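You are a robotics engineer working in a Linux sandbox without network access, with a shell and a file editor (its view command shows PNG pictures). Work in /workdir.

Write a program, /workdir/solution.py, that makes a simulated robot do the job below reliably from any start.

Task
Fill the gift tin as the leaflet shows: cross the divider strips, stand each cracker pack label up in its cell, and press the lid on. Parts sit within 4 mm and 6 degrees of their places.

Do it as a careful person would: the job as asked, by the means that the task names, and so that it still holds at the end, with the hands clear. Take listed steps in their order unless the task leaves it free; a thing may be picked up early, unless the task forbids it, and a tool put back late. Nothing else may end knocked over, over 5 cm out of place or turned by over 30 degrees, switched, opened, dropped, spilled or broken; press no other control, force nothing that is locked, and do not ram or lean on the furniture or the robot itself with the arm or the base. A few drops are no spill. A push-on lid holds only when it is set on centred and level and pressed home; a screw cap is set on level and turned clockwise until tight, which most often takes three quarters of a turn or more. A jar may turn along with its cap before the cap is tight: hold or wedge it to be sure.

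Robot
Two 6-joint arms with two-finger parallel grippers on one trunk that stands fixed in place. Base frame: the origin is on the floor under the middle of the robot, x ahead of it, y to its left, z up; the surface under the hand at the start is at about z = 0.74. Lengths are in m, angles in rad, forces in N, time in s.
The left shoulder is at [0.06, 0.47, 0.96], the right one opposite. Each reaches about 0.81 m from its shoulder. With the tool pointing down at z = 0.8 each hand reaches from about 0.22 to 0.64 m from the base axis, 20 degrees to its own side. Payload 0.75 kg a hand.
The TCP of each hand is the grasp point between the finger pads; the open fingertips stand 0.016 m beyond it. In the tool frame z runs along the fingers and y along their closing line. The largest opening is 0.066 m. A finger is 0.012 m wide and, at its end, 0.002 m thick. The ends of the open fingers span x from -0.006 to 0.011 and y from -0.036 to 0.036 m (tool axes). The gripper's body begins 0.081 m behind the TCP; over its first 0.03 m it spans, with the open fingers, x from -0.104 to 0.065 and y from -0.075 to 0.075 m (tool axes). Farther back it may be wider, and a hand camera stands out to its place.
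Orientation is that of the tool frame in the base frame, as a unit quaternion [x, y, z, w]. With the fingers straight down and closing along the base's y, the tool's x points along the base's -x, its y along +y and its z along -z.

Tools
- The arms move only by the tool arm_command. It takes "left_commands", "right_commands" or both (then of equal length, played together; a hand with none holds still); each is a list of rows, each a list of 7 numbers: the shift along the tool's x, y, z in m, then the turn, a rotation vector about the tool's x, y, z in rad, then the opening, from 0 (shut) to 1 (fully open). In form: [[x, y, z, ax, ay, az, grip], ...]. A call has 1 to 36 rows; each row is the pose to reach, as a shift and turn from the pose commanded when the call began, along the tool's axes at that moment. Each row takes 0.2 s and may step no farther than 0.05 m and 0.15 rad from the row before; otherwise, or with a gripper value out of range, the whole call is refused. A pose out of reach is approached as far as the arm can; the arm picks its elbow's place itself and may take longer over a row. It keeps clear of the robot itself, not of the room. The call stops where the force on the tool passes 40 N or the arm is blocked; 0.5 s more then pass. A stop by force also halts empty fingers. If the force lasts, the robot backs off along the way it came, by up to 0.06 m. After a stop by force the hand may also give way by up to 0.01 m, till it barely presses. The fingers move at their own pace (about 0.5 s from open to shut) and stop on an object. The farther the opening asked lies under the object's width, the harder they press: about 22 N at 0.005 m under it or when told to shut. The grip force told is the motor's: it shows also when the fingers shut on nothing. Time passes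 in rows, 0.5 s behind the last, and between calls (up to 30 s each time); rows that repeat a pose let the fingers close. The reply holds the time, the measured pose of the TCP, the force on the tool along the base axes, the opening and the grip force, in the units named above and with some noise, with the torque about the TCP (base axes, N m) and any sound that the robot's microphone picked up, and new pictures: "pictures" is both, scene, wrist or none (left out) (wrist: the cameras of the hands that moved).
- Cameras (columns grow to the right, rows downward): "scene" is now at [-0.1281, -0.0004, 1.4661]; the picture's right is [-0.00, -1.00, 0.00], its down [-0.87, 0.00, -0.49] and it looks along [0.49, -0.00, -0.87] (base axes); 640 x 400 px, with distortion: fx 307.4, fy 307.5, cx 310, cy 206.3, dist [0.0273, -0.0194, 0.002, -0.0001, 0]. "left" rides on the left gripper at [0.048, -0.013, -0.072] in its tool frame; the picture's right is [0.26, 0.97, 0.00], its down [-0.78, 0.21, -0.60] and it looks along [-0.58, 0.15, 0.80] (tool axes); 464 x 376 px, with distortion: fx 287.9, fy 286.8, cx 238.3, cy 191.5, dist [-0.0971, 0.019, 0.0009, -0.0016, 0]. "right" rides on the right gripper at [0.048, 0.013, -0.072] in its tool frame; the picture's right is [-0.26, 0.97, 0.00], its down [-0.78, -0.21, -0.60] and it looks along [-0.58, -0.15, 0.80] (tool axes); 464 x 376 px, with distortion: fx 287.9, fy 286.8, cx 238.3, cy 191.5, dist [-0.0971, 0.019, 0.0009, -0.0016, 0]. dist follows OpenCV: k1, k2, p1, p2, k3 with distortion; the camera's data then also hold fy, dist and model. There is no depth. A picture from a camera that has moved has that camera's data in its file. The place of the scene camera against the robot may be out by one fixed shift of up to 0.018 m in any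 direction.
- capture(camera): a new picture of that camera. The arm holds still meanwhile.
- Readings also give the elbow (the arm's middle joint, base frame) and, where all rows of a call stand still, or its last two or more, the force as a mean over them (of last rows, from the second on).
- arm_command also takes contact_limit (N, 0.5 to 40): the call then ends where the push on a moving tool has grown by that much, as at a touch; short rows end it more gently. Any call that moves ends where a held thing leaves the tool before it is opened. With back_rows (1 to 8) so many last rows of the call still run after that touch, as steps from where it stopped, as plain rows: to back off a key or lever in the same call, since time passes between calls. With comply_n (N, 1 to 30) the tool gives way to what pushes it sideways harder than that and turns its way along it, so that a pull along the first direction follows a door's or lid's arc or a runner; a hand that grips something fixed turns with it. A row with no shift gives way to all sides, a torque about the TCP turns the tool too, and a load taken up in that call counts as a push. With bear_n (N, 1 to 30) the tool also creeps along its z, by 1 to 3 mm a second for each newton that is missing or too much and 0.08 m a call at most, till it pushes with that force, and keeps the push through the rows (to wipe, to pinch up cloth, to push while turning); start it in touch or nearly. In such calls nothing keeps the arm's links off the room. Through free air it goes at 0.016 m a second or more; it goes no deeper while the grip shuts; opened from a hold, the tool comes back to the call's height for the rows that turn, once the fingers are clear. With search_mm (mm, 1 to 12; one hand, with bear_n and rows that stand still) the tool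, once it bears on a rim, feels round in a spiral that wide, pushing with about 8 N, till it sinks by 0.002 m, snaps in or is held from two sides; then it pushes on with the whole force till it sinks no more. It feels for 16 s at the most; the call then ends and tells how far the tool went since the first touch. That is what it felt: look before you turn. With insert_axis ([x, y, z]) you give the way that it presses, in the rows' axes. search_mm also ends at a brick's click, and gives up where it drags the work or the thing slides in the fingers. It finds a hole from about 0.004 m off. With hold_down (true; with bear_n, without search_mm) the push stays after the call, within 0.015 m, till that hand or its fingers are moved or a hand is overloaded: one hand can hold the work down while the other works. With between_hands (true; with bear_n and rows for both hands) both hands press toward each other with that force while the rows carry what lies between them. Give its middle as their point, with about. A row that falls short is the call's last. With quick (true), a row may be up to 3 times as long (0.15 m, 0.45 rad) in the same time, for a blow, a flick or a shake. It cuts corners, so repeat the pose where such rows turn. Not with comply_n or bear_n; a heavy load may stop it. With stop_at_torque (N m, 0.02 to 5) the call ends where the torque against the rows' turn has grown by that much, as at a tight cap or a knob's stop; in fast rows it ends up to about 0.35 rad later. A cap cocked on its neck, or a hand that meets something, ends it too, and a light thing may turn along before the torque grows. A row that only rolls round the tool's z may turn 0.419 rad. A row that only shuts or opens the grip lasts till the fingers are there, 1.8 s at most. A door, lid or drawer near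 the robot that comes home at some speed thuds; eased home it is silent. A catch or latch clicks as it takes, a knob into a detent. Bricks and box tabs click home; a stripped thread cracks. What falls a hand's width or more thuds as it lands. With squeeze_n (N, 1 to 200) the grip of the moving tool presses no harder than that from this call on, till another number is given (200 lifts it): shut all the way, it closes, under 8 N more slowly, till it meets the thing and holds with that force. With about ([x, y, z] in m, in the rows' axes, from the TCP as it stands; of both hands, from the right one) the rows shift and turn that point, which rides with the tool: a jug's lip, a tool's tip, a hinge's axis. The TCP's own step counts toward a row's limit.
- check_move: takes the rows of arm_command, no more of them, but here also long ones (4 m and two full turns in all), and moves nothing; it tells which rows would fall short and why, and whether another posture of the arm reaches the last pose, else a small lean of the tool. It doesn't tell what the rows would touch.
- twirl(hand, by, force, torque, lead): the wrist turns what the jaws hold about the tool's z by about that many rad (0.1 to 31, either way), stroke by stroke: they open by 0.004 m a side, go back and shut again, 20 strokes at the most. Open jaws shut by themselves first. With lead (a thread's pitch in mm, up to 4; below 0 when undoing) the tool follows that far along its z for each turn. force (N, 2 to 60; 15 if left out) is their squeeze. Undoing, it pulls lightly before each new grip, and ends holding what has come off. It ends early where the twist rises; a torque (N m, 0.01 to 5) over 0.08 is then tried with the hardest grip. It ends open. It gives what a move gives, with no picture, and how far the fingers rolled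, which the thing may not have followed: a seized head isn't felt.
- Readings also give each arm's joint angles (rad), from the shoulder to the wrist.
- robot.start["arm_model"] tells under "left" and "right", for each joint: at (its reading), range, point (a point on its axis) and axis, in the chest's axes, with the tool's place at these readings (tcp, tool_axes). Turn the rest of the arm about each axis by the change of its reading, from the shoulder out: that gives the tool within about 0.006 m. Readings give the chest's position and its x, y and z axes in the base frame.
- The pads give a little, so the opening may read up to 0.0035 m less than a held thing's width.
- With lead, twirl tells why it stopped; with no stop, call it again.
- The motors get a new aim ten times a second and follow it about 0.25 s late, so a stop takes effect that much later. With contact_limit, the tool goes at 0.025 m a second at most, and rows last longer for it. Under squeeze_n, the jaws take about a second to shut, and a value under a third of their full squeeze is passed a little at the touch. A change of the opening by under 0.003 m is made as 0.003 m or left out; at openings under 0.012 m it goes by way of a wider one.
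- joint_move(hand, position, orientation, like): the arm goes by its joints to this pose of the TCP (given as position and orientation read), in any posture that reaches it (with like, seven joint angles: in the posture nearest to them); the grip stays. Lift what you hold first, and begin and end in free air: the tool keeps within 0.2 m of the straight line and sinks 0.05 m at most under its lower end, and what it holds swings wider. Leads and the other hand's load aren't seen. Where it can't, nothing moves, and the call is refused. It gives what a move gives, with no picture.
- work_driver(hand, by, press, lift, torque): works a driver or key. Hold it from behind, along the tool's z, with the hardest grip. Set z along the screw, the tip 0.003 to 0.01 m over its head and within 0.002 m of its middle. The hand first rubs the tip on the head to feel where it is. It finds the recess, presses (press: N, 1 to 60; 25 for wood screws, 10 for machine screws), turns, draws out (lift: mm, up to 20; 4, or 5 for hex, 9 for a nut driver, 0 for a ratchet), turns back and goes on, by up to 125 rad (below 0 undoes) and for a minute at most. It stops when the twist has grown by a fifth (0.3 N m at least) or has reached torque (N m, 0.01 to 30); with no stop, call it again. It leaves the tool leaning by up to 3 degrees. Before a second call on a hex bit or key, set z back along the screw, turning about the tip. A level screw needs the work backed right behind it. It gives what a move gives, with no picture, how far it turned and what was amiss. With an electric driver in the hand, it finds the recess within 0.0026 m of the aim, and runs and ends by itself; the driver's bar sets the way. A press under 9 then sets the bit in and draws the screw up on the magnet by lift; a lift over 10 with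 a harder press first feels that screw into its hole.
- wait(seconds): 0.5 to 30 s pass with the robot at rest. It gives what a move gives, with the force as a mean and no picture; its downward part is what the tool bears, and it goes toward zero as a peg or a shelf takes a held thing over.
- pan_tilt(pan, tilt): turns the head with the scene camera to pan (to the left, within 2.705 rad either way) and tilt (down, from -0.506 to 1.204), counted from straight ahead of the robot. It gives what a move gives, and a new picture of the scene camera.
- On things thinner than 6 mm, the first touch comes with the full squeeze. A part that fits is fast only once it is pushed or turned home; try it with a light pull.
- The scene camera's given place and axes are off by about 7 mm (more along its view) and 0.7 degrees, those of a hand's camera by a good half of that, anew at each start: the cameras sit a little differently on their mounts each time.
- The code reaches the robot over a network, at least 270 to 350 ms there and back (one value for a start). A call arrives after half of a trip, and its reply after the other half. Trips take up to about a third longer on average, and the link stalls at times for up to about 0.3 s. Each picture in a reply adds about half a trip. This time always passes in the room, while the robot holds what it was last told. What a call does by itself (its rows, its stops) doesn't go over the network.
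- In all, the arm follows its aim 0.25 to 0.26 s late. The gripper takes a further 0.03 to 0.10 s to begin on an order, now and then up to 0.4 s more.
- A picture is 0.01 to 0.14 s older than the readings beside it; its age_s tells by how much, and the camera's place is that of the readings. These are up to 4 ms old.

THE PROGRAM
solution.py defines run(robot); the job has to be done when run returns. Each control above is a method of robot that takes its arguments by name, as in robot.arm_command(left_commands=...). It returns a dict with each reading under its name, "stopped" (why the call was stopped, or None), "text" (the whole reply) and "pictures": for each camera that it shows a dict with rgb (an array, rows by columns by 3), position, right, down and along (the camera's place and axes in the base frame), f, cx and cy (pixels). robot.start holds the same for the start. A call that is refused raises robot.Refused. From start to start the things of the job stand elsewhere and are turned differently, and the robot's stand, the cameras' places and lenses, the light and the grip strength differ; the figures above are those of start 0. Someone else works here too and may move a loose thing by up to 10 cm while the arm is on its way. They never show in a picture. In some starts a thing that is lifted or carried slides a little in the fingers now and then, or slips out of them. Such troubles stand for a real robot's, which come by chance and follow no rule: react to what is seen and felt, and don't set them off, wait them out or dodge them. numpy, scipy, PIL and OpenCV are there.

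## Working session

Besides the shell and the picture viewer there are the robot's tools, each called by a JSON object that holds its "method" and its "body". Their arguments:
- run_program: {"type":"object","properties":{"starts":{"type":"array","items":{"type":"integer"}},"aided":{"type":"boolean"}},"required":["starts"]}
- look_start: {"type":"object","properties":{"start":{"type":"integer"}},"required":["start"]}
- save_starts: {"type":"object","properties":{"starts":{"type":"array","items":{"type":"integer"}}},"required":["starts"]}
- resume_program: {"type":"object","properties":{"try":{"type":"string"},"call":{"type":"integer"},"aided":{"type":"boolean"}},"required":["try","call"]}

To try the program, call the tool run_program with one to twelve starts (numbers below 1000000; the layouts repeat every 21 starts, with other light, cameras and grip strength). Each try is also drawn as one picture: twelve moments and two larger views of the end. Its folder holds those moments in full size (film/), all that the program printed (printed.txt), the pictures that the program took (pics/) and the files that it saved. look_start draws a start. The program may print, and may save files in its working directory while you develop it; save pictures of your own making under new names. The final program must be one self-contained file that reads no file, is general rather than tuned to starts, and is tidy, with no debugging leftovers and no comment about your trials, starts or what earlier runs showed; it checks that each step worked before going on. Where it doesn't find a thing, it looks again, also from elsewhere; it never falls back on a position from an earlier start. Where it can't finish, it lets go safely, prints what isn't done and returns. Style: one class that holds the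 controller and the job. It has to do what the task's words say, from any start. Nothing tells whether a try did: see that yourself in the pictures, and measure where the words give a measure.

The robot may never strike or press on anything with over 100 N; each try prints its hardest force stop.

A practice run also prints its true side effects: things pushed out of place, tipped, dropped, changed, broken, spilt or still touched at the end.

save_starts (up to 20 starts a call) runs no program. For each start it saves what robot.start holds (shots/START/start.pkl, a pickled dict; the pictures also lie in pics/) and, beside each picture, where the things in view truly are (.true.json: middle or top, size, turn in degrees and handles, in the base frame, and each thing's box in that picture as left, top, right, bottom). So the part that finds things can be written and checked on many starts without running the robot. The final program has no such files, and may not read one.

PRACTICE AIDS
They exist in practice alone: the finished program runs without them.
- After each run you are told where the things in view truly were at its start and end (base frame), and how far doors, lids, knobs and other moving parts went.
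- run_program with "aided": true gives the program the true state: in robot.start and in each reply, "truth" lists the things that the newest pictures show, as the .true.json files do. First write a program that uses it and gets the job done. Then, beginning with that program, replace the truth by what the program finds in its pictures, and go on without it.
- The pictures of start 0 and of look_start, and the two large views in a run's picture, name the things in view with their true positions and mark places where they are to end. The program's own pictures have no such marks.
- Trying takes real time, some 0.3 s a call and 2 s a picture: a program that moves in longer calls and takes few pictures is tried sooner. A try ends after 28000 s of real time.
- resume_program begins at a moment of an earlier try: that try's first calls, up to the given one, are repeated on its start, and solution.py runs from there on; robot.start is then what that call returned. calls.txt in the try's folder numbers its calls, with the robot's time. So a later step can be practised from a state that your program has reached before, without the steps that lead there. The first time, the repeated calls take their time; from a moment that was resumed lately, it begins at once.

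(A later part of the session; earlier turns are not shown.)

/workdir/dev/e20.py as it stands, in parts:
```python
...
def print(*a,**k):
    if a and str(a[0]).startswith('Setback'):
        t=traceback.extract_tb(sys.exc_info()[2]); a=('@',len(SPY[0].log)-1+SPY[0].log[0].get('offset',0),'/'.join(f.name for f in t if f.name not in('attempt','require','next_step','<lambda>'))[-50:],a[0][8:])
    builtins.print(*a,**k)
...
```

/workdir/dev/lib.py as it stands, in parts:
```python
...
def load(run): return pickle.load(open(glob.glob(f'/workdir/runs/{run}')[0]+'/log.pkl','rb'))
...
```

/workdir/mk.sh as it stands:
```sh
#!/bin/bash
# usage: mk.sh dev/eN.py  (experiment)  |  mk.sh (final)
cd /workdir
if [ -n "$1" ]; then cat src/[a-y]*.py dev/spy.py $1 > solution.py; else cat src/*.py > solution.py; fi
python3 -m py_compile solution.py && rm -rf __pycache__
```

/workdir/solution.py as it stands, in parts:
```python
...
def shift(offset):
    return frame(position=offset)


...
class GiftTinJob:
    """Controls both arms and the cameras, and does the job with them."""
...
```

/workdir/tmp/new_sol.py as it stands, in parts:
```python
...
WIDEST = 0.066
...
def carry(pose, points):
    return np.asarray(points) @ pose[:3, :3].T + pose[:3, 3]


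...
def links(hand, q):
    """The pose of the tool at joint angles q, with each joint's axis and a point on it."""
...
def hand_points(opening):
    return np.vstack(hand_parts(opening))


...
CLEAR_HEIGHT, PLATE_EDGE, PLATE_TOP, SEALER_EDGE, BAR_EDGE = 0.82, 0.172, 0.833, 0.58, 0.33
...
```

View /workdir/tmp/a.png

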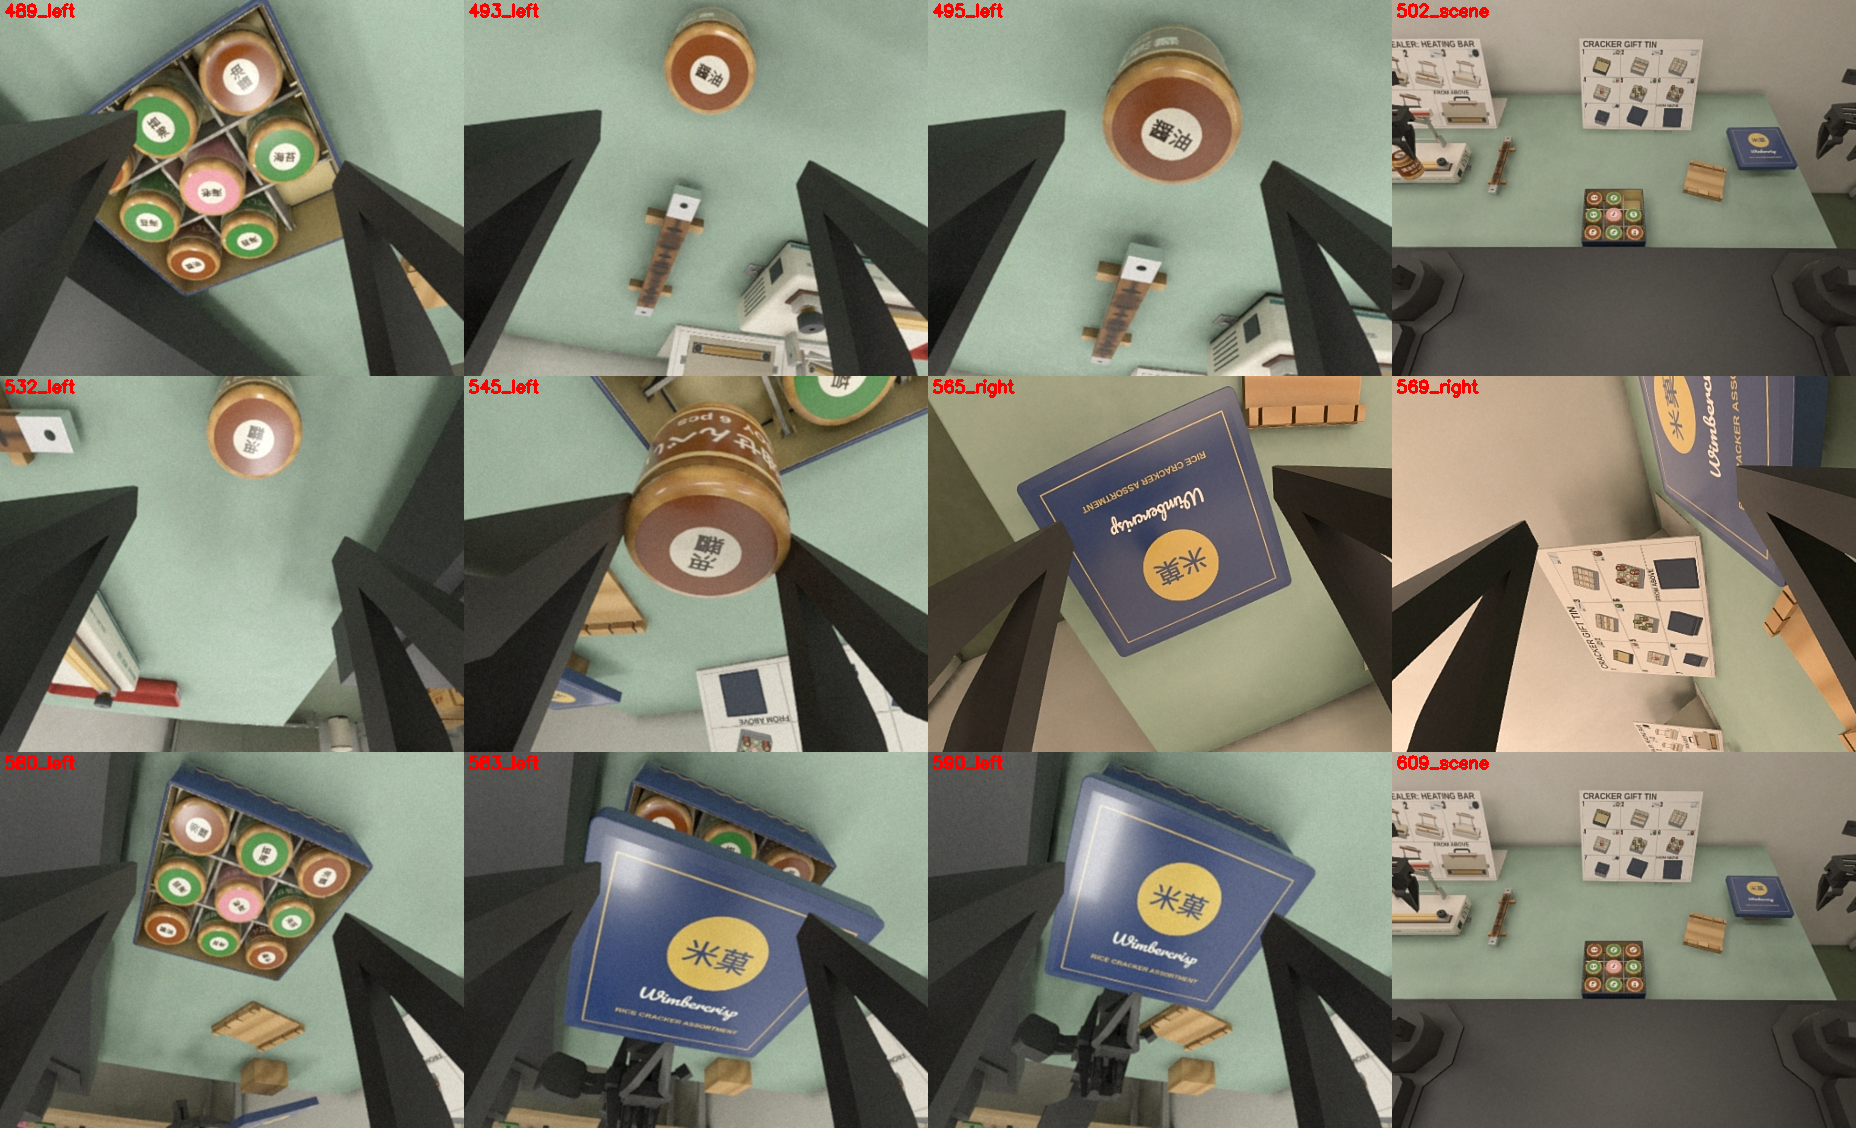

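```bash
cd /workdir; cp solution.py bak/final_048.py; cat dev/spy.py | head -60; (cat dev/e20.py; cat <<'E'

DONE=[]; _take,_sp=GiftTinJob.take_strip,GiftTinJob.strip_pose
def take(self):
    T=[t for t in self.robot.start['truth'] if 'gift' in t['name']][0]['centre']
    r=np.random.default_rng(int(abs(self.robot.start['left_position'][0])*1e4)); seat,dx=r.integers(2,4),r.choice([-.021,.021])
    if self.seated==seat and not DONE and abs(T[0]-.496)+abs(T[1]+.064)>.002 and abs(T[0]-.515)+abs(T[1]-.04)>.002:
        DONE.append(1); print('-- off',seat,dx); self.strip_pose=lambda k:_sp(self,k)@shift(dx*X)
        try: _take(self)
        finally: del self.strip_pose
        if r.random()<.5: print('-- true home'); self.load['right'].home=self.load['right'].home@shift(-dx*X)
    else: _take(self)
GiftTinJob.take_strip=take
E
) > dev/e23.py
```

```text
import pickle, traceback, sys, time
np.set_printoptions(linewidth=200,suppress=True,precision=1)
class Spy:
    def __init__(s,r):
        s.r=r; s.start=r.start; s.Refused=r.Refused; s.log=[dict(tag='start',o=r.start)]; s.job=None; s.truth={}; s.np=0; s.note(r.start); s.notes=[]
    def note(s,o):
        s.np+=len(o.get('pictures') or {})
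        if o.get('truth'): s.truth=o['truth']
    def where(s):
        f=sys._getframe(2); names=[]
        while f:
            if isinstance(f.f_locals.get('self'),GiftTinJob) and f.f_code.co_name not in('attempt','<lambda>','call','send','follow','picture','views_of','<genexpr>','go_look','run','work','settle','wrapped'): names.append(f.f_code.co_name)
            f=f.f_back
        return '/'.join(names[::-1][-3:])
    def __getattr__(s,n):
        def f(**k):
            o=getattr(s.r,n)(**k); j=s.job; s.note(o); tag=s.where()
            e=dict(tag=tag,call=n,o={**s.log[-1]['o'],'pictures':None,**o},k={a:(v if not a.endswith('commands') else v[-1]) for a,v in k.items()},aim=dict(j.aim),state=j.state.copy())
            e['job']=pickle.dumps({a:v for a,v in j.__dict__.items() if a not in('robot','reading','scene','wake')})
            s.log.append(e)
            extra=[l[:160] for l in o['text'].split('\n') if 'sound' in l or 'heard' in l or 'reach' in l]
            if o.get('stopped') or [x for x in extra if 'snap' not in x]: print('!!',len(s.log)-1+s.log[0].get('offset',0),tag,(o['stopped'] or '')[:110],extra[:2])
            return o
        return f
def watch(name):
    plain=getattr(GiftTinJob,name)
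    def wrapped(self,view,what,*a,**k):
        before=self.load[what].pose.copy() if name=='see_load' else None
        fit=plain(self,view,what,*a,**k); spy=self.robot
        spy.notes.append((len(spy.log)-1,spy.log[-1]['tag'],name,view.camera,what,fit,None if before is None else untwist(inv(before)@self.load[what].pose)))
        return fit
    setattr(GiftTinJob,name,wrapped)
watch('see'); watch('see_load')
def run(robot):
    spy=Spy(robot); job=GiftTinJob(spy); spy.job=job
    try: experiment(job,spy)
    except Exception: print('\n'.join(l[:150] for l in traceback.format_exc().split('\n') if '^^' not in l and 'File' not in l)[-500:])
    finally:
        pickle.dump(spy.log,open('log.pkl','wb')); pickle.dump(spy.notes,open('notes.pkl','wb')); print('calls',len(spy.log),'pics',spy.np)
def truth(spy,name): return [t for t in spy.truth if name in t['name']]

def restore(job,run,call):
    L=pickle.load(open(f'/workdir/runs/{run}/log.pkl','rb')); off=L[0].get('offset',0); call-=off
    e=next(e for e in L[call::-1] if 'job' in e); job.__dict__.update(pickle.loads(e['job'])); job.aim=dict(L[call]['aim']); job.state=L[call]['state'].copy()
    job.reading={**L[call]['o'],**job.reading}; job.robot.log[0]['offset']=call+off; job.robot.log[0]['o']=job.reading
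    e=next((e for e in L[call::-1] if 'scene' in (e['o'].get('pictures') or {})),None)
    if e: job.scene=job.view('scene',e['o'])
```

```bash
cd /workdir; (cat dev/e20.py; cat <<'E'

DONE=[]; OFF=[0]; _take,_sp=GiftTinJob.take_strip,GiftTinJob.strip_pose
def take(self):
    T=[t for t in self.robot.start['truth'] if 'gift' in t['name']][0]['centre']
    r=np.random.default_rng(int(abs(self.robot.start['left_position'][0])*1e4)); seat,dx=r.integers(2,4),r.choice([-.021,.021])
    if self.seated==seat and not DONE and abs(T[0]-.496)+abs(T[1]+.064)>.002 and abs(T[0]-.515)+abs(T[1]-.04)>.002:
        DONE.append(1); print('-- off',seat,dx); OFF[0]=dx
        try: _take(self)
        finally: OFF[0]=0
        if r.random()<.5: print('-- true home'); self.load['right'].home=self.load['right'].home@shift(-dx*X)
    else: _take(self)
GiftTinJob.take_strip=take
GiftTinJob.strip_pose=lambda self,k:_sp(self,k)@shift(OFF[0]*X)
E
) > dev/e23.py; ./mk.sh dev/e23.py
```

```text
(no output)
```

{"method": "run_program", "body": {"starts": [209,211,128,129,130,131,132,133], "aided": true}}

```text
start 209: the program ran to its end; ended at 1910 s after 618 calls; force stops 0; side effects: none; picture: runs/049_start209/film.png
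truly, at the start (base frame, m): gift tin middle [0.496, -0.064, 0.772], turned 88.0 degrees; divider strip middle [0.48, -0.249, 0.765], turned -18.0 degrees; divider strip middle [0.469, -0.282, 0.765], turned -18.0 degrees; divider strip middle [0.459, -0.314, 0.765], turned -18.0 degrees; divider strip middle [0.449, -0.346, 0.765], turned -18.0 degrees; seaweed cracker pack middle [0.653, 0.014, 0.767], turned 80.0 degrees; soy cracker pack middle [0.339, -0.023, 0.767], turned -77.0 degrees; soy cracker pack middle [0.299, 0.106, 0.767], turned 37.0 degrees; soy cracker pack middle [0.333, -0.211, 0.767], turned 86.0 degrees; seaweed cracker pack middle [0.47, 0.088, 0.767], turned 158.0 degrees; shrimp cracker pack middle [0.425, 0.194, 0.767], turned 175.0 degrees; seaweed cracker pack middle [0.736, 0.254, 0.767], turned 162.0 degrees; seaweed cracker pack middle [0.562, 0.085, 0.767], turned -136.0 degrees; soy cracker pack middle [0.475, 0.328, 0.767], turned 105.0 degrees; tin lid middle [0.569, -0.489, 0.794], turned -89.0 degrees; strip rack middle [0.464, -0.298, 0.749], turned -108.0 degrees
truly, at the end (base frame, m): gift tin middle [0.3, 0.009, 0.772], turned 90.0 degrees; tin lid middle [0.3, 0.009, 0.799], turned 0.0 degrees; thumb nut middle [0.48, 0.562, 0.817], turned -90.0 degrees; new heating bar middle [0.48, 0.68, 0.801], turned -90.0 degrees; scorched heating bar middle [0.53, 0.405, 0.758], turned 0.0 degrees; strip rack middle [0.464, -0.298, 0.749], turned -108.0 degrees; bar rest middle [0.53, 0.405, 0.746], turned 0.0 degrees; lid block middle [0.569, -0.489, 0.77], turned -89.0 degrees; press bar middle [0.599, 0.68, 0.908], turned to 100.0 degrees (shut 0.0, open 100.0)
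truly, parts that move: press bar turns from 0 (shut) to 100 (open) degrees: 100 at the start, 100 to 100 on the way, 100 at the end
!! 478 next_step/lay_lid/glide  ["right hand out of reach, approached as far as the arm can: row 8 (row 8: the arm would meet the robot's body; short by 0.004 m and 0.0 rad)"]
@ 478 lay_lid/glide  the right arm was stopped.
!! 533 next_step/lay_lid/glide  ["right hand out of reach, approached as far as the arm can: row 10 (row 10: the arm would meet the robot's body; short by 0.004 m and 0.0 rad)"]
@ 533 lay_lid/glide  the right arm was stopped.
The tin is filled and closed.
packs 9 worst [ 1.4 -1.   0. ]
calls 619 pics 108

start 211: the program ran to its end; ended at 1480 s after 487 calls; force stops 0; side effects: none; picture: runs/049_start211/film.png
truly, at the start (base frame, m): gift tin middle [0.515, 0.04, 0.772], turned -89.0 degrees; divider strip middle [0.544, -0.11, 0.765], turned 2.0 degrees; divider strip middle [0.546, -0.144, 0.765], turned 2.0 degrees; divider strip middle [0.547, -0.178, 0.765], turned 2.0 degrees; divider strip middle [0.549, -0.212, 0.765], turned 2.0 degrees; seaweed cracker pack middle [0.653, -0.056, 0.767], turned 89.0 degrees; soy cracker pack middle [0.416, 0.275, 0.767], turned 15.0 degrees; soy cracker pack middle [0.634, 0.273, 0.767], turned 88.0 degrees; soy cracker pack middle [0.35, 0.149, 0.767], turned -107.0 degrees; seaweed cracker pack middle [0.546, 0.376, 0.767], turned -170.0 degrees; shrimp cracker pack middle [0.556, 0.292, 0.767], turned -139.0 degrees; seaweed cracker pack middle [0.564, 0.182, 0.767], turned -69.0 degrees; seaweed cracker pack middle [0.478, 0.193, 0.767], turned -167.0 degrees; soy cracker pack middle [0.654, 0.357, 0.767], turned -47.0 degrees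; tin lid middle [0.427, -0.349, 0.794], turned -87.0 degrees
truly, at the end (base frame, m): gift tin middle [0.294, 0.007, 0.772], turned -90.0 degrees; tin lid middle [0.294, 0.007, 0.799], turned -90.0 degrees; lid block middle [0.427, -0.349, 0.77], turned -87.0 degrees; thumb nut middle [0.48, 0.662, 0.817], turned -90.0 degrees; scorched heating bar middle [0.53, 0.505, 0.758], turned 0.0 degrees; bar rest middle [0.53, 0.505, 0.746], turned 0.0 degrees; new heating bar middle [0.48, 0.78, 0.801], turned -90.0 degrees
@ 199 set_pack/take_pack  a shrimp pack isn't where it was.
The tin is filled and closed.
packs 9 worst [ 2.2 -1.   0. ]
calls 488 pics 87

start 128: the program ran to its end; ended at 1769 s after 573 calls; force stops 0; side effects: none; picture: runs/049_start128/film.png
truly, at the start (base frame, m): gift tin middle [0.484, 0.036, 0.772], turned -90.0 degrees; divider strip middle [0.502, -0.088, 0.765], turned 2.0 degrees; divider strip middle [0.503, -0.122, 0.765], turned 2.0 degrees; divider strip middle [0.504, -0.156, 0.765], turned 2.0 degrees; divider strip middle [0.505, -0.19, 0.765], turned 2.0 degrees; seaweed cracker pack middle [0.456, 0.184, 0.767], turned -112.0 degrees; soy cracker pack middle [0.708, 0.364, 0.767], turned 105.0 degrees; soy cracker pack middle [0.472, 0.326, 0.767], turned 49.0 degrees; soy cracker pack middle [0.658, 0.177, 0.767], turned -7.0 degrees; seaweed cracker pack middle [0.311, 0.073, 0.767], turned -179.0 degrees; shrimp cracker pack middle [0.609, 0.356, 0.767], turned 104.0 degrees; seaweed cracker pack middle [0.572, 0.182, 0.767], turned -167.0 degrees; seaweed cracker pack middle [0.643, 0.281, 0.767], turned -175.0 degrees; soy cracker pack middle [0.365, 0.238, 0.767], turned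 138.0 degrees; tin lid middle [0.517, -0.34, 0.794], turned -82.0 degrees; strip rack middle [0.503, -0.139, 0.749], turned -88.0 degrees
truly, at the end (base frame, m): gift tin middle [0.293, 0.004, 0.772], turned -89.0 degrees; tin lid middle [0.293, 0.005, 0.8], turned 0.0 degrees; thumb nut middle [0.48, 0.662, 0.817], turned -90.0 degrees; scorched heating bar middle [0.53, 0.505, 0.758], turned 0.0 degrees; lid block middle [0.517, -0.34, 0.77], turned -82.0 degrees; bar rest middle [0.53, 0.505, 0.746], turned 0.0 degrees; new heating bar middle [0.48, 0.78, 0.801], turned -90.0 degrees
-- off 2 0.021
@ 162 set_strip  the strip was held too near a slot.
@ 207 set_strip/glide  the right arm can't reach along its way.
@ 338 set_pack/take_pack  a seaweed pack isn't where it was.
The tin is filled and closed.
packs 9 worst [ 1.7 -1.   0. ]
calls 574 pics 104

start 129: the program ran to its end; ended at 1556 s after 515 calls; force stops 0; side effects: none; picture: runs/049_start129/film.png
truly, at the start (base frame, m): gift tin middle [0.51, -0.07, 0.772], turned -90.0 degrees; divider strip middle [0.427, -0.237, 0.765], turned -1.0 degrees; divider strip middle [0.427, -0.271, 0.765], turned -1.0 degrees; divider strip middle [0.426, -0.305, 0.765], turned -1.0 degrees; divider strip middle [0.425, -0.339, 0.765], turned -1.0 degrees; seaweed cracker pack middle [0.478, 0.191, 0.767], turned -2.0 degrees; soy cracker pack middle [0.409, 0.274, 0.767], turned -112.0 degrees; soy cracker pack middle [0.335, -0.027, 0.767], turned 130.0 degrees; soy cracker pack middle [0.626, -0.221, 0.767], turned -98.0 degrees; seaweed cracker pack middle [0.378, 0.131, 0.767], turned 151.0 degrees; shrimp cracker pack middle [0.748, 0.263, 0.767], turned -170.0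 degrees; seaweed cracker pack middle [0.625, 0.085, 0.767], turned -106.0 degrees; seaweed cracker pack middle [0.578, 0.208, 0.767], turned 135.0 degrees; soy cracker pack middle [0.672, 0.173, 0.767], turned 175.0 degrees; tin lid middle [0.426, -0.494, 0.794], turned -69.0 degrees; strip rack middle [0.426, -0.288, 0.749], turned -91.0 degrees
truly, at the end (base frame, m): gift tin middle [0.29, 0.012, 0.772], turned -91.0 degrees; tin lid middle [0.29, 0.012, 0.8], turned 89.0 degrees; lid block middle [0.426, -0.494, 0.77], turned -69.0 degrees; thumb nut middle [0.48, 0.562, 0.817], turned -90.0 degrees; new heating bar middle [0.48, 0.68, 0.801], turned -90.0 degrees; strip rack middle [0.426, -0.288, 0.749], turned -91.0 degrees; scorched heating bar middle [0.53, 0.405, 0.758], turned 0.0 degrees; bar rest middle [0.53, 0.405, 0.746], turned 0.0 degrees; press bar middle [0.599, 0.68, 0.908], turned to 100.0 degrees (shut 0.0, open 100.0)
truly, parts that move: press bar turns from 0 (shut) to 100 (open) degrees: 100 at the start, 100 to 100 on the way, 100 at the end
@ 41 bring_tin/set_aside/take_pack  a seaweed pack isn't where it was.
-- off 3 0.021
The tin is filled and closed.
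packs 9 worst [ 1.9 -1.   0. ]
calls 516 pics 90

start 130: the program ran to its end; ended at 1008 s after 305 calls; force stops 0; side effects: tin strip is still touched; picture: runs/049_start130/film.png
truly, at the start (base frame, m): gift tin middle [0.555, -0.091, 0.772], turned -89.0 degrees; divider strip middle [0.557, -0.22, 0.765], turned 1.0 degrees; divider strip middle [0.558, -0.254, 0.765], turned 1.0 degrees; divider strip middle [0.559, -0.288, 0.765], turned 1.0 degrees; divider strip middle [0.56, -0.322, 0.765], turned 1.0 degrees; seaweed cracker pack middle [0.224, -0.001, 0.767], turned -74.0 degrees; soy cracker pack middle [0.271, 0.289, 0.767], turned -143.0 degrees; soy cracker pack middle [0.414, 0.092, 0.767], turned -52.0 degrees; soy cracker pack middle [0.496, 0.074, 0.767], turned -12.0 degrees; seaweed cracker pack middle [0.374, 0.182, 0.767], turned -163.0 degrees; shrimp cracker pack middle [0.524, 0.313, 0.767], turned 69.0 degrees; seaweed cracker pack middle [0.576, 0.088, 0.767], turned 153.0 degrees; seaweed cracker pack middle [0.533, 0.195, 0.767], turned 176.0 degrees; soy cracker pack middle [0.711, 0.193, 0.767], turned -9.0 degrees; tin lid middle [0.489, -0.478, 0.794], turned -100.0 degrees; scorched heating bar middle [0.53, 0.405, 0.758], turned 0.0 degrees
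truly, at the end (base frame, m): gift tin middle [0.302, 0.009, 0.772], turned -90.0 degrees; divider strip middle [0.273, 0.009, 0.761], turned 90.0 degrees; divider strip middle [0.331, 0.009, 0.761], turned 90.0 degrees; divider strip middle [0.312, -0.469, 1.054], turned -2.0 degrees; divider strip middle [0.302, 0.039, 0.761], turned 0.0 degrees; seaweed cracker pack middle [0.377, 0.385, 0.767], turned 13.0 degrees; soy cracker pack middle [0.271, 0.289, 0.767], turned -143.0 degrees; soy cracker pack middle [0.284, 0.206, 0.767], turned 78.0 degrees; soy cracker pack middle [0.282, -0.183, 0.767], turned -127.0 degrees; seaweed cracker pack middle [0.374, 0.182, 0.767], turned -163.0 degrees; shrimp cracker pack middle [0.524, 0.313, 0.767], turned 69.0 degrees; seaweed cracker pack middle [0.576, 0.088, 0.767], turned 153.0 degrees; seaweed cracker pack middle [0.533, 0.195, 0.767], turned 176.0 degrees; soy cracker pack middle [0.711, 0.193, 0.767], turned -9.0 degrees; tin lid middle [0.489, -0.478, 0.794], turned -100.0 degrees; thumb nut middle [0.48, 0.562, 0.817], turned -90.0 degrees
-- off 3 -0.021
-- true home
@ 248 set_strip/set_down/swing  the right arm can't reach its goal.
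@ 261 set_strip  the strip's seat is out of reach.
@ 269 set_strip  the strip's seat is out of reach.
@ 276 set_strip  the strip's seat is out of reach.
@ 286 set_strip  the strip's seat is out of reach.
@ 293 set_strip  the strip's seat is out of reach.
@ 303 withdraw_both/set_down/swing  the right arm can't reach its goal.
@ 304 withdraw_both/set_down/swing  the right arm can't reach its goal.
@ 305 withdraw_both/set_down/swing  the right arm can't reach its goal.
Not done: divider strip 4, a shrimp pack, a seaweed pack, a seaweed pack, a seaweed pack, a seaweed pack, a soy pack, a soy pack, a soy pack, a soy pack, laying the lid on, pressing the lid home.
calls 306 pics 57

start 131: the program ran to its end; ended at 1661 s after 544 calls; force stops 0; side effects: none; picture: runs/049_start131/film.png
truly, at the start (base frame, m): gift tin middle [0.378, -0.005, 0.772], turned -93.0 degrees; divider strip middle [0.52, -0.135, 0.765], turned 4.0 degrees; divider strip middle [0.522, -0.169, 0.765], turned 4.0 degrees; divider strip middle [0.524, -0.203, 0.765], turned 4.0 degrees; divider strip middle [0.526, -0.237, 0.765], turned 4.0 degrees; seaweed cracker pack middle [0.597, -0.071, 0.767], turned -61.0 degrees; soy cracker pack middle [0.527, 0.188, 0.767], turned 48.0 degrees; soy cracker pack middle [0.34, 0.201, 0.767], turned 139.0 degrees; soy cracker pack middle [0.433, 0.182, 0.767], turned 23.0 degrees; seaweed cracker pack middle [0.386, 0.294, 0.767], turned -110.0 degrees; shrimp cracker pack middle [0.52, 0.103, 0.767], turned 107.0 degrees; seaweed cracker pack middle [0.712, 0.239, 0.767], turned 156.0 degrees; seaweed cracker pack middle [0.648, 0.132, 0.767], turned -179.0 degrees; soy cracker pack middle [0.631, 0.282, 0.767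], turned 13.0 degrees; tin lid middle [0.392, -0.387, 0.794], turned -61.0 degrees; strip rack middle [0.523, -0.186, 0.749], turned -86.0 degrees
truly, at the end (base frame, m): gift tin middle [0.297, 0.012, 0.772], turned -90.0 degrees; tin lid middle [0.297, 0.011, 0.8], turned -90.0 degrees; lid block middle [0.392, -0.387, 0.77], turned -61.0 degrees; thumb nut middle [0.48, 0.662, 0.817], turned -90.0 degrees; scorched heating bar middle [0.53, 0.505, 0.758], turned 0.0 degrees; bar rest middle [0.53, 0.505, 0.746], turned 0.0 degrees; new heating bar middle [0.48, 0.78, 0.801], turned -90.0 degrees
-- off 2 -0.021
@ 135 set_strip  the strip was held too near a slot.
@ 168 set_strip  the strip was held too near a slot.
@ 356 set_pack/set_aside/take_pack  a seaweed pack isn't where it was.
The tin is filled and closed.
packs 9 worst [ 2.4 -1.   0. ]
calls 545 pics 97

start 132: the program ran to its end; ended at 1796 s after 586 calls; force stops 0; side effects: none; picture: runs/049_start132/film.png
truly, at the start (base frame, m): gift tin middle [0.509, 0.008, 0.772], turned -91.0 degrees; divider strip middle [0.406, -0.123, 0.765], turned 8.0 degrees; divider strip middle [0.411, -0.157, 0.765], turned 8.0 degrees; divider strip middle [0.415, -0.19, 0.765], turned 8.0 degrees; divider strip middle [0.42, -0.224, 0.765], turned 8.0 degrees; seaweed cracker pack middle [0.442, 0.276, 0.767], turned -76.0 degrees; soy cracker pack middle [0.681, 0.336, 0.767], turned 6.0 degrees; soy cracker pack middle [0.438, 0.197, 0.767], turned 74.0 degrees; soy cracker pack middle [0.534, 0.159, 0.767], turned 44.0 degrees; seaweed cracker pack middle [0.546, 0.389, 0.767], turned 71.0 degrees; shrimp cracker pack middle [0.46, 0.398, 0.767], turned -131.0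 degrees; seaweed cracker pack middle [0.301, -0.016, 0.767], turned 11.0 degrees; seaweed cracker pack middle [0.551, 0.299, 0.767], turned 176.0 degrees; soy cracker pack middle [0.231, 0.293, 0.767], turned -10.0 degrees; tin lid middle [0.437, -0.369, 0.794], turned -102.0 degrees; strip rack middle [0.413, -0.173, 0.749], turned -82.0 degrees
truly, at the end (base frame, m): gift tin middle [0.297, -0.003, 0.772], turned -89.0 degrees; tin lid middle [0.297, -0.003, 0.799], turned -89.0 degrees; lid block middle [0.437, -0.369, 0.77], turned -102.0 degrees; thumb nut middle [0.48, 0.662, 0.817], turned -90.0 degrees; scorched heating bar middle [0.53, 0.505, 0.758], turned 0.0 degrees; bar rest middle [0.53, 0.505, 0.746], turned 0.0 degrees; new heating bar middle [0.48, 0.78, 0.801], turned -90.0 degrees; strip rack middle [0.413, -0.173, 0.749], turned -82.0 degrees
-- off 2 0.021
@ 146 set_strip  the strip was held too near a slot.
@ 243 set_strip/glide/settle/glide  the right arm can't reach along its way.
@ 265 set_strip  the strip was held too near a slot.
The tin is filled and closed.
packs 9 worst [ 1.6 -1.   0. ]
calls 587 pics 105

start 133: the program ran to its end; ended at 1581 s after 514 calls; force stops 0; side effects: none; picture: runs/049_start133/film.png
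truly, at the start (base frame, m): gift tin middle [0.564, -0.071, 0.772], turned -14.0 degrees; divider strip middle [0.499, -0.209, 0.765], turned -1.0 degrees; divider strip middle [0.499, -0.243, 0.765], turned -1.0 degrees; divider strip middle [0.499, -0.277, 0.765], turned -1.0 degrees; divider strip middle [0.498, -0.311, 0.765], turned -1.0 degrees; seaweed cracker pack middle [0.529, 0.152, 0.767], turned 14.0 degrees; soy cracker pack middle [0.324, 0.254, 0.767], turned 67.0 degrees; soy cracker pack middle [0.433, 0.24, 0.767], turned 179.0 degrees; soy cracker pack middle [0.558, 0.234, 0.767], turned -159.0 degrees; seaweed cracker pack middle [0.418, 0.094, 0.767], turned -63.0 degrees; shrimp cracker pack middle [0.432, 0.321, 0.767], turned -93.0 degrees; seaweed cracker pack middle [0.36, -0.1, 0.767], turned 146.0 degrees; seaweed cracker pack middle [0.671, 0.252, 0.767], turned 54.0 degrees; soy cracker pack middle [0.391, 0.011, 0.767], turned 149.0 degrees; tin lid middle [0.507, -0.459, 0.794], turned -84.0 degrees; strip rack middle [0.499, -0.26, 0.749], turned -91.0 degrees
truly, at the end (base frame, m): gift tin middle [0.297, 0.009, 0.772], turned -1.0 degrees; tin lid middle [0.297, 0.009, 0.8], turned -1.0 degrees; thumb nut middle [0.48, 0.562, 0.817], turned -90.0 degrees; lid block middle [0.507, -0.459, 0.77], turned -84.0 degrees; new heating bar middle [0.48, 0.68, 0.801], turned -90.0 degrees; scorched heating bar middle [0.53, 0.405, 0.758], turned 0.0 degrees; bar rest middle [0.53, 0.405, 0.746], turned 0.0 degrees; press bar middle [0.599, 0.68, 0.908], turned to 100.0 degrees (shut 0.0, open 100.0); strip rack middle [0.499, -0.26, 0.749], turned -91.0 degrees
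truly, parts that move: press bar turns from 0 (shut) to 100 (open) degrees: 100 at the start, 100 to 100 on the way, 100 at the end
-- off 2 0.021
-- true home
@ 184 set_strip  the strip was held too near a slot.
The tin is filled and closed.
packs 9 worst [ 2.1 -1.   0. ]
calls 515 pics 89
```

```bash
cd /workdir; cat > tmp/q.py <<'E'
exec(open('/workdir/dev/lib.py').read())
np.set_printoptions(precision=3)
# closest approach to the plate in every lay_lid
for r in sorted(glob.glob('/workdir/runs/04[179]_start*')):
    try: L=pickle.load(open(r+'/log.pkl','rb'))
    except FileNotFoundError: continue
    K=[i for i,e in enumerate(L) if 'lay_lid' in e['tag'] and e['call']=='arm_command' and 'right_commands' in e['k']]
    if not K: continue
    for k in [i for i in K if 'meet' in L[i]['o']['text']]+[min(K,key=lambda i:L[i]['o']['right_position'][2])]:
        q=L[k]['aim']['right']; P,_,piv=links('right',q)
        pts=carry(P,hand_points(WIDEST)); d=np.hypot(np.maximum(pts[:,0]-PLATE_EDGE,0),np.maximum(pts[:,2]-PLATE_TOP,0))
        print(r[-8:],k,'STOP' if 'meet' in L[k]['o']['text'] else '    ','tcp',P[:3,3],'z',P[:3,2],'x',P[:3,0],'wrist',piv[3],'gap %.0f'%(d.min()*1000),hand_points(WIDEST)[d.argmin()])
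E
python3 tmp/q.py; grep -l "would meet" runs/*/printed.txt | head -20
```

```text
start100 474      tcp [0.348 0.008 0.851] z [-0.389  0.908 -0.154] x [0.914 0.401 0.06 ] wrist [ 0.426 -0.174  0.882] gap 116 [-0.104  0.022 -0.083]
start101 478      tcp [ 0.307 -0.092  0.84 ] z [ 0.034  0.998 -0.058] x [-0.999  0.032 -0.04 ] wrist [ 0.3   -0.291  0.852] gap 67 [ 0.066  0.    -0.095]
start102 396      tcp [ 0.301 -0.087  0.835] z [ 0.041  0.996 -0.076] x [ 0.999 -0.04   0.017] wrist [ 0.293 -0.287  0.85 ] gap 20 [-0.104  0.022 -0.13 ]
start103 450      tcp [ 0.305 -0.093  0.835] z [ 0.057  0.994 -0.094] x [-0.998  0.056 -0.01 ] wrist [ 0.293 -0.291  0.854] gap 62 [ 0.066 -0.03  -0.095]
start105 436      tcp [ 0.3   -0.088  0.839] z [-0.044  0.996 -0.079] x [-0.999 -0.044 -0.01 ] wrist [ 0.309 -0.288  0.855] gap 65 [ 0.066 -0.03  -0.066]
start106 437      tcp [ 0.281 -0.085  0.827] z [-0.044  0.994 -0.101] x [-0.999 -0.044  0.001] wrist [ 0.29  -0.284  0.847] gap 46 [ 0.066  0.    -0.066]
start107 534      tcp [ 0.297 -0.091  0.832] z [-0.547  0.831 -0.104] x [ 0.836  0.547 -0.03 ] wrist [ 0.407 -0.257  0.852] gap 84 [-0.104  0.022 -0.083]
start108 471      tcp [ 0.302 -0.092  0.83 ] z [ 0.031  0.996 -0.088] x [-0.999  0.028 -0.037] wrist [ 0.296 -0.291  0.847] gap 61 [ 0.066  0.    -0.095]
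start109 490      tcp [ 0.298 -0.091  0.823] z [-0.009  0.989 -0.146] x [-0.999 -0.015 -0.043] wrist [ 0.3   -0.288  0.852] gap 61 [ 0.066  0.    -0.066]
start111 448      tcp [ 0.296 -0.086  0.828] z [ 0.29   0.949 -0.123] x [-0.956  0.292 -0.   ] wrist [ 0.238 -0.276  0.852] gap 20 [ 0.04 -0.04 -0.22]
start112 560      tcp [ 0.308 -0.094  0.838] z [-0.49   0.866 -0.1  ] x [ 0.871  0.482 -0.095] wrist [ 0.406 -0.267  0.858] gap 85 [-0.104  0.022 -0.083]
start114 521      tcp [ 0.283 -0.084  0.834] z [-0.038  0.996 -0.082] x [-0.998 -0.042 -0.042] wrist [ 0.29  -0.283  0.85 ] gap 47 [ 0.066  0.    -0.066]
start116 565      tcp [ 0.327 -0.101  0.825] z [ 0.133  0.984 -0.122] x [-0.991  0.131 -0.023] wrist [ 0.3   -0.298  0.85 ] gap 77 [ 0.066  0.    -0.095]
start117 475      tcp [ 0.326 -0.103  0.834] z [ 0.174  0.98  -0.097] x [-0.985  0.174 -0.012] wrist [ 0.291 -0.299  0.853] gap 72 [ 0.066 -0.03  -0.095]
start118 570      tcp [ 0.278 -0.077  0.829] z [ 0.194  0.976 -0.101] x [-0.981  0.19  -0.042] wrist [ 0.239 -0.272  0.849] gap 23 [ 0.066  0.    -0.095]
start119 782      tcp [ 0.325 -0.088  0.842] z [-0.473  0.878 -0.074] x [ 0.881  0.473 -0.02 ] wrist [ 0.419 -0.264  0.857] gap 101 [-0.104  0.022 -0.083]
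start120 515      tcp [ 0.311 -0.092  0.829] z [ 0.078  0.991 -0.104] x [-0.996  0.081  0.023] wrist [ 0.296 -0.29   0.85 ] gap 65 [ 0.066 -0.03  -0.095]
start121 550      tcp [ 0.321 -0.007  0.85 ] z [-0.256  0.956 -0.144] x [0.962 0.266 0.061] wrist [ 0.372 -0.198  0.879] gap 72 [-0.104  0.022 -0.083]
start128 543      tcp [ 0.3   -0.095  0.833] z [-0.559  0.817 -0.139] x [ 0.828  0.559 -0.044] wrist [ 0.412 -0.259  0.861] gap 89 [-0.104  0.022 -0.083]
start129 483      tcp [ 0.3   -0.087  0.831] z [ 0.048  0.992 -0.114] x [-0.998  0.043 -0.041] wrist [ 0.291 -0.286  0.853] gap 58 [ 0.066  0.    -0.095]
start131 508      tcp [ 0.295 -0.087  0.831] z [ 0.274  0.957 -0.093] x [-0.961  0.269 -0.063] wrist [ 0.24  -0.278  0.849] gap 25 [ 0.04 -0.04 -0.22]
start132 556      tcp [ 0.3   -0.104  0.829] z [ 0.275  0.951 -0.138] x [-0.961  0.278 -0.004] wrist [ 0.245 -0.294  0.856] gap 28 [ 0.04 -0.04 -0.22]
start133 483      tcp [ 0.314 -0.089  0.838] z [-0.513  0.856 -0.07 ] x [ 0.858  0.507 -0.083] wrist [ 0.416 -0.26   0.852] gap 94 [-0.104  0.022 -0.083]
start209 478 STOP tcp [ 0.281 -0.078  0.83 ] z [-0.07   0.989 -0.132] x [0.997 0.073 0.015] wrist [ 0.295 -0.275  0.857] gap 11 [-0.104  0.022 -0.083]
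start209 533 STOP tcp [ 0.282 -0.078  0.831] z [-0.078  0.988 -0.132] x [0.997 0.081 0.011] wrist [ 0.297 -0.276  0.857] gap 13 [-0.104  0.022 -0.083]
start209 587      tcp [ 0.287 -0.084  0.828] z [-0.077  0.988 -0.132] x [-0.997 -0.079 -0.016] wrist [ 0.303 -0.282  0.855] gap 55 [ 0.066  0.    -0.066]
start211 466      tcp [ 0.285 -0.087  0.827] z [-0.071  0.996 -0.056] x [-0.997 -0.071  0.002] wrist [ 0.299 -0.286  0.838] gap 52 [ 0.066  0.    -0.066]
runs/018_start5/printed.txt
runs/021_start5/printed.txt
runs/033_start20/printed.txt
runs/040_start31/printed.txt
runs/049_start209/printed.txt
```

```bash
cd /workdir; grep "would meet" runs/*/printed.txt | cut -c1-250; grep -h "out of reach, app" runs/04*/printed.txt | cut -c1-200 | head -20; grep -h "^@" runs/04[1-9]*/printed.txt | cut -d' ' -f3- | sed 's/shrimp\|soy\|seaweed/X/' | sort | uniq -c | sort -rn
```

```text
runs/018_start5/printed.txt:!! 72 swing  ['right hand out of reach, approached as far as the arm can: row 23 (row 23: the arm would meet the other arm; short by 0.013 m and 0.017 rad)']
runs/021_start5/printed.txt:!! 28 next_step/set_strip/swing  ['right hand out of reach, approached as far as the arm can: row 12 (row 12: the arm would meet the other arm; short by 0.008 m and 0.087 rad)']
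runs/033_start20/printed.txt:!! 487 press_lid/nudge_lid/glide  ["left hand out of reach, approached as far as the arm can: row 8 (row 8: the arm would meet the robot's body; short by 0.006 m and 0.0 rad)"]
runs/040_start31/printed.txt:!! 524 lower_pack/watch_tin/swing  ['right hand out of reach, approached as far as the arm can: row 10 (row 10: the arm would meet the other arm; short by 0.014 m and 0.052 rad)']
runs/049_start209/printed.txt:!! 478 next_step/lay_lid/glide  ["right hand out of reach, approached as far as the arm can: row 8 (row 8: the arm would meet the robot's body; short by 0.004 m and 0.0 rad)"]
runs/049_start209/printed.txt:!! 533 next_step/lay_lid/glide  ["right hand out of reach, approached as far as the arm can: row 10 (row 10: the arm would meet the robot's body; short by 0.004 m and 0.0 rad)"]
!! 524 lower_pack/watch_tin/swing  ['right hand out of reach, approached as far as the arm can: row 10 (row 10: the arm would meet the other arm; short by 0.014 m and 0.052 rad)']
!! 478 next_step/lay_lid/glide  ["right hand out of reach, approached as far as the arm can: row 8 (row 8: the arm would meet the robot's body; short by 0.004 m and 0.0 rad)"]
!! 533 next_step/lay_lid/glide  ["right hand out of reach, approached as far as the arm can: row 10 (row 10: the arm would meet the robot's body; short by 0.004 m and 0.0 rad)"]
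     14 step/set_pack/lower/lower_pack/check_pack  the pack in the hand can't be seen.
      9 set_pack/lower/lower_pack/check_pack  the pack isn't seen in the hand.
      8 set_pack/take_pack  a X pack isn't where it was.
      6 set_strip/take_strip  the next strip is out of reach.
      6 set_strip  the strip was held too near a slot.
      5 take_stock/look_over/spot  the lid can't be seen.
      5 step/set_pack/set_aside  a X pack is out of reach.
      5 set_strip  the strip's seat is out of reach.
      4 step/set_pack/take_pack  a X pack isn't where it was.
      4 set_pack  no X pack can be seen.
      4 bring_tin/set_aside/take_pack  a X pack isn't where it was.
      3 withdraw_both/set_down/swing  the right arm can't reach its goal.
      2 set_pack/take_pack/glide  the left arm was stopped.
      2 lay_lid/glide  the right arm was stopped.
      2 bring_tin/set_aside/take_pack/glide  the left arm was stopped.
      1 take_stock/look_over/study_tin  the tin isn't where it was.
      1 take_stock/look_over/spot  the tin can't be seen.
      1 set_strip/sight_across_strip  the tin isn't where it was.
      1 set_strip/set_down/swing  the right arm can't reach its goal.
      1 set_strip/glide/settle/glide  the right arm can't reach along its way.
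      1 set_strip/glide  the right arm can't reach along its way.
      1 set_pack/set_aside/take_pack  a X pack isn't where it was.
      1 set_pack/lower_pack/swing  the left arm was stopped.
      1 set_pack/lower/lower_pack/swing  the left arm was stopped.
```

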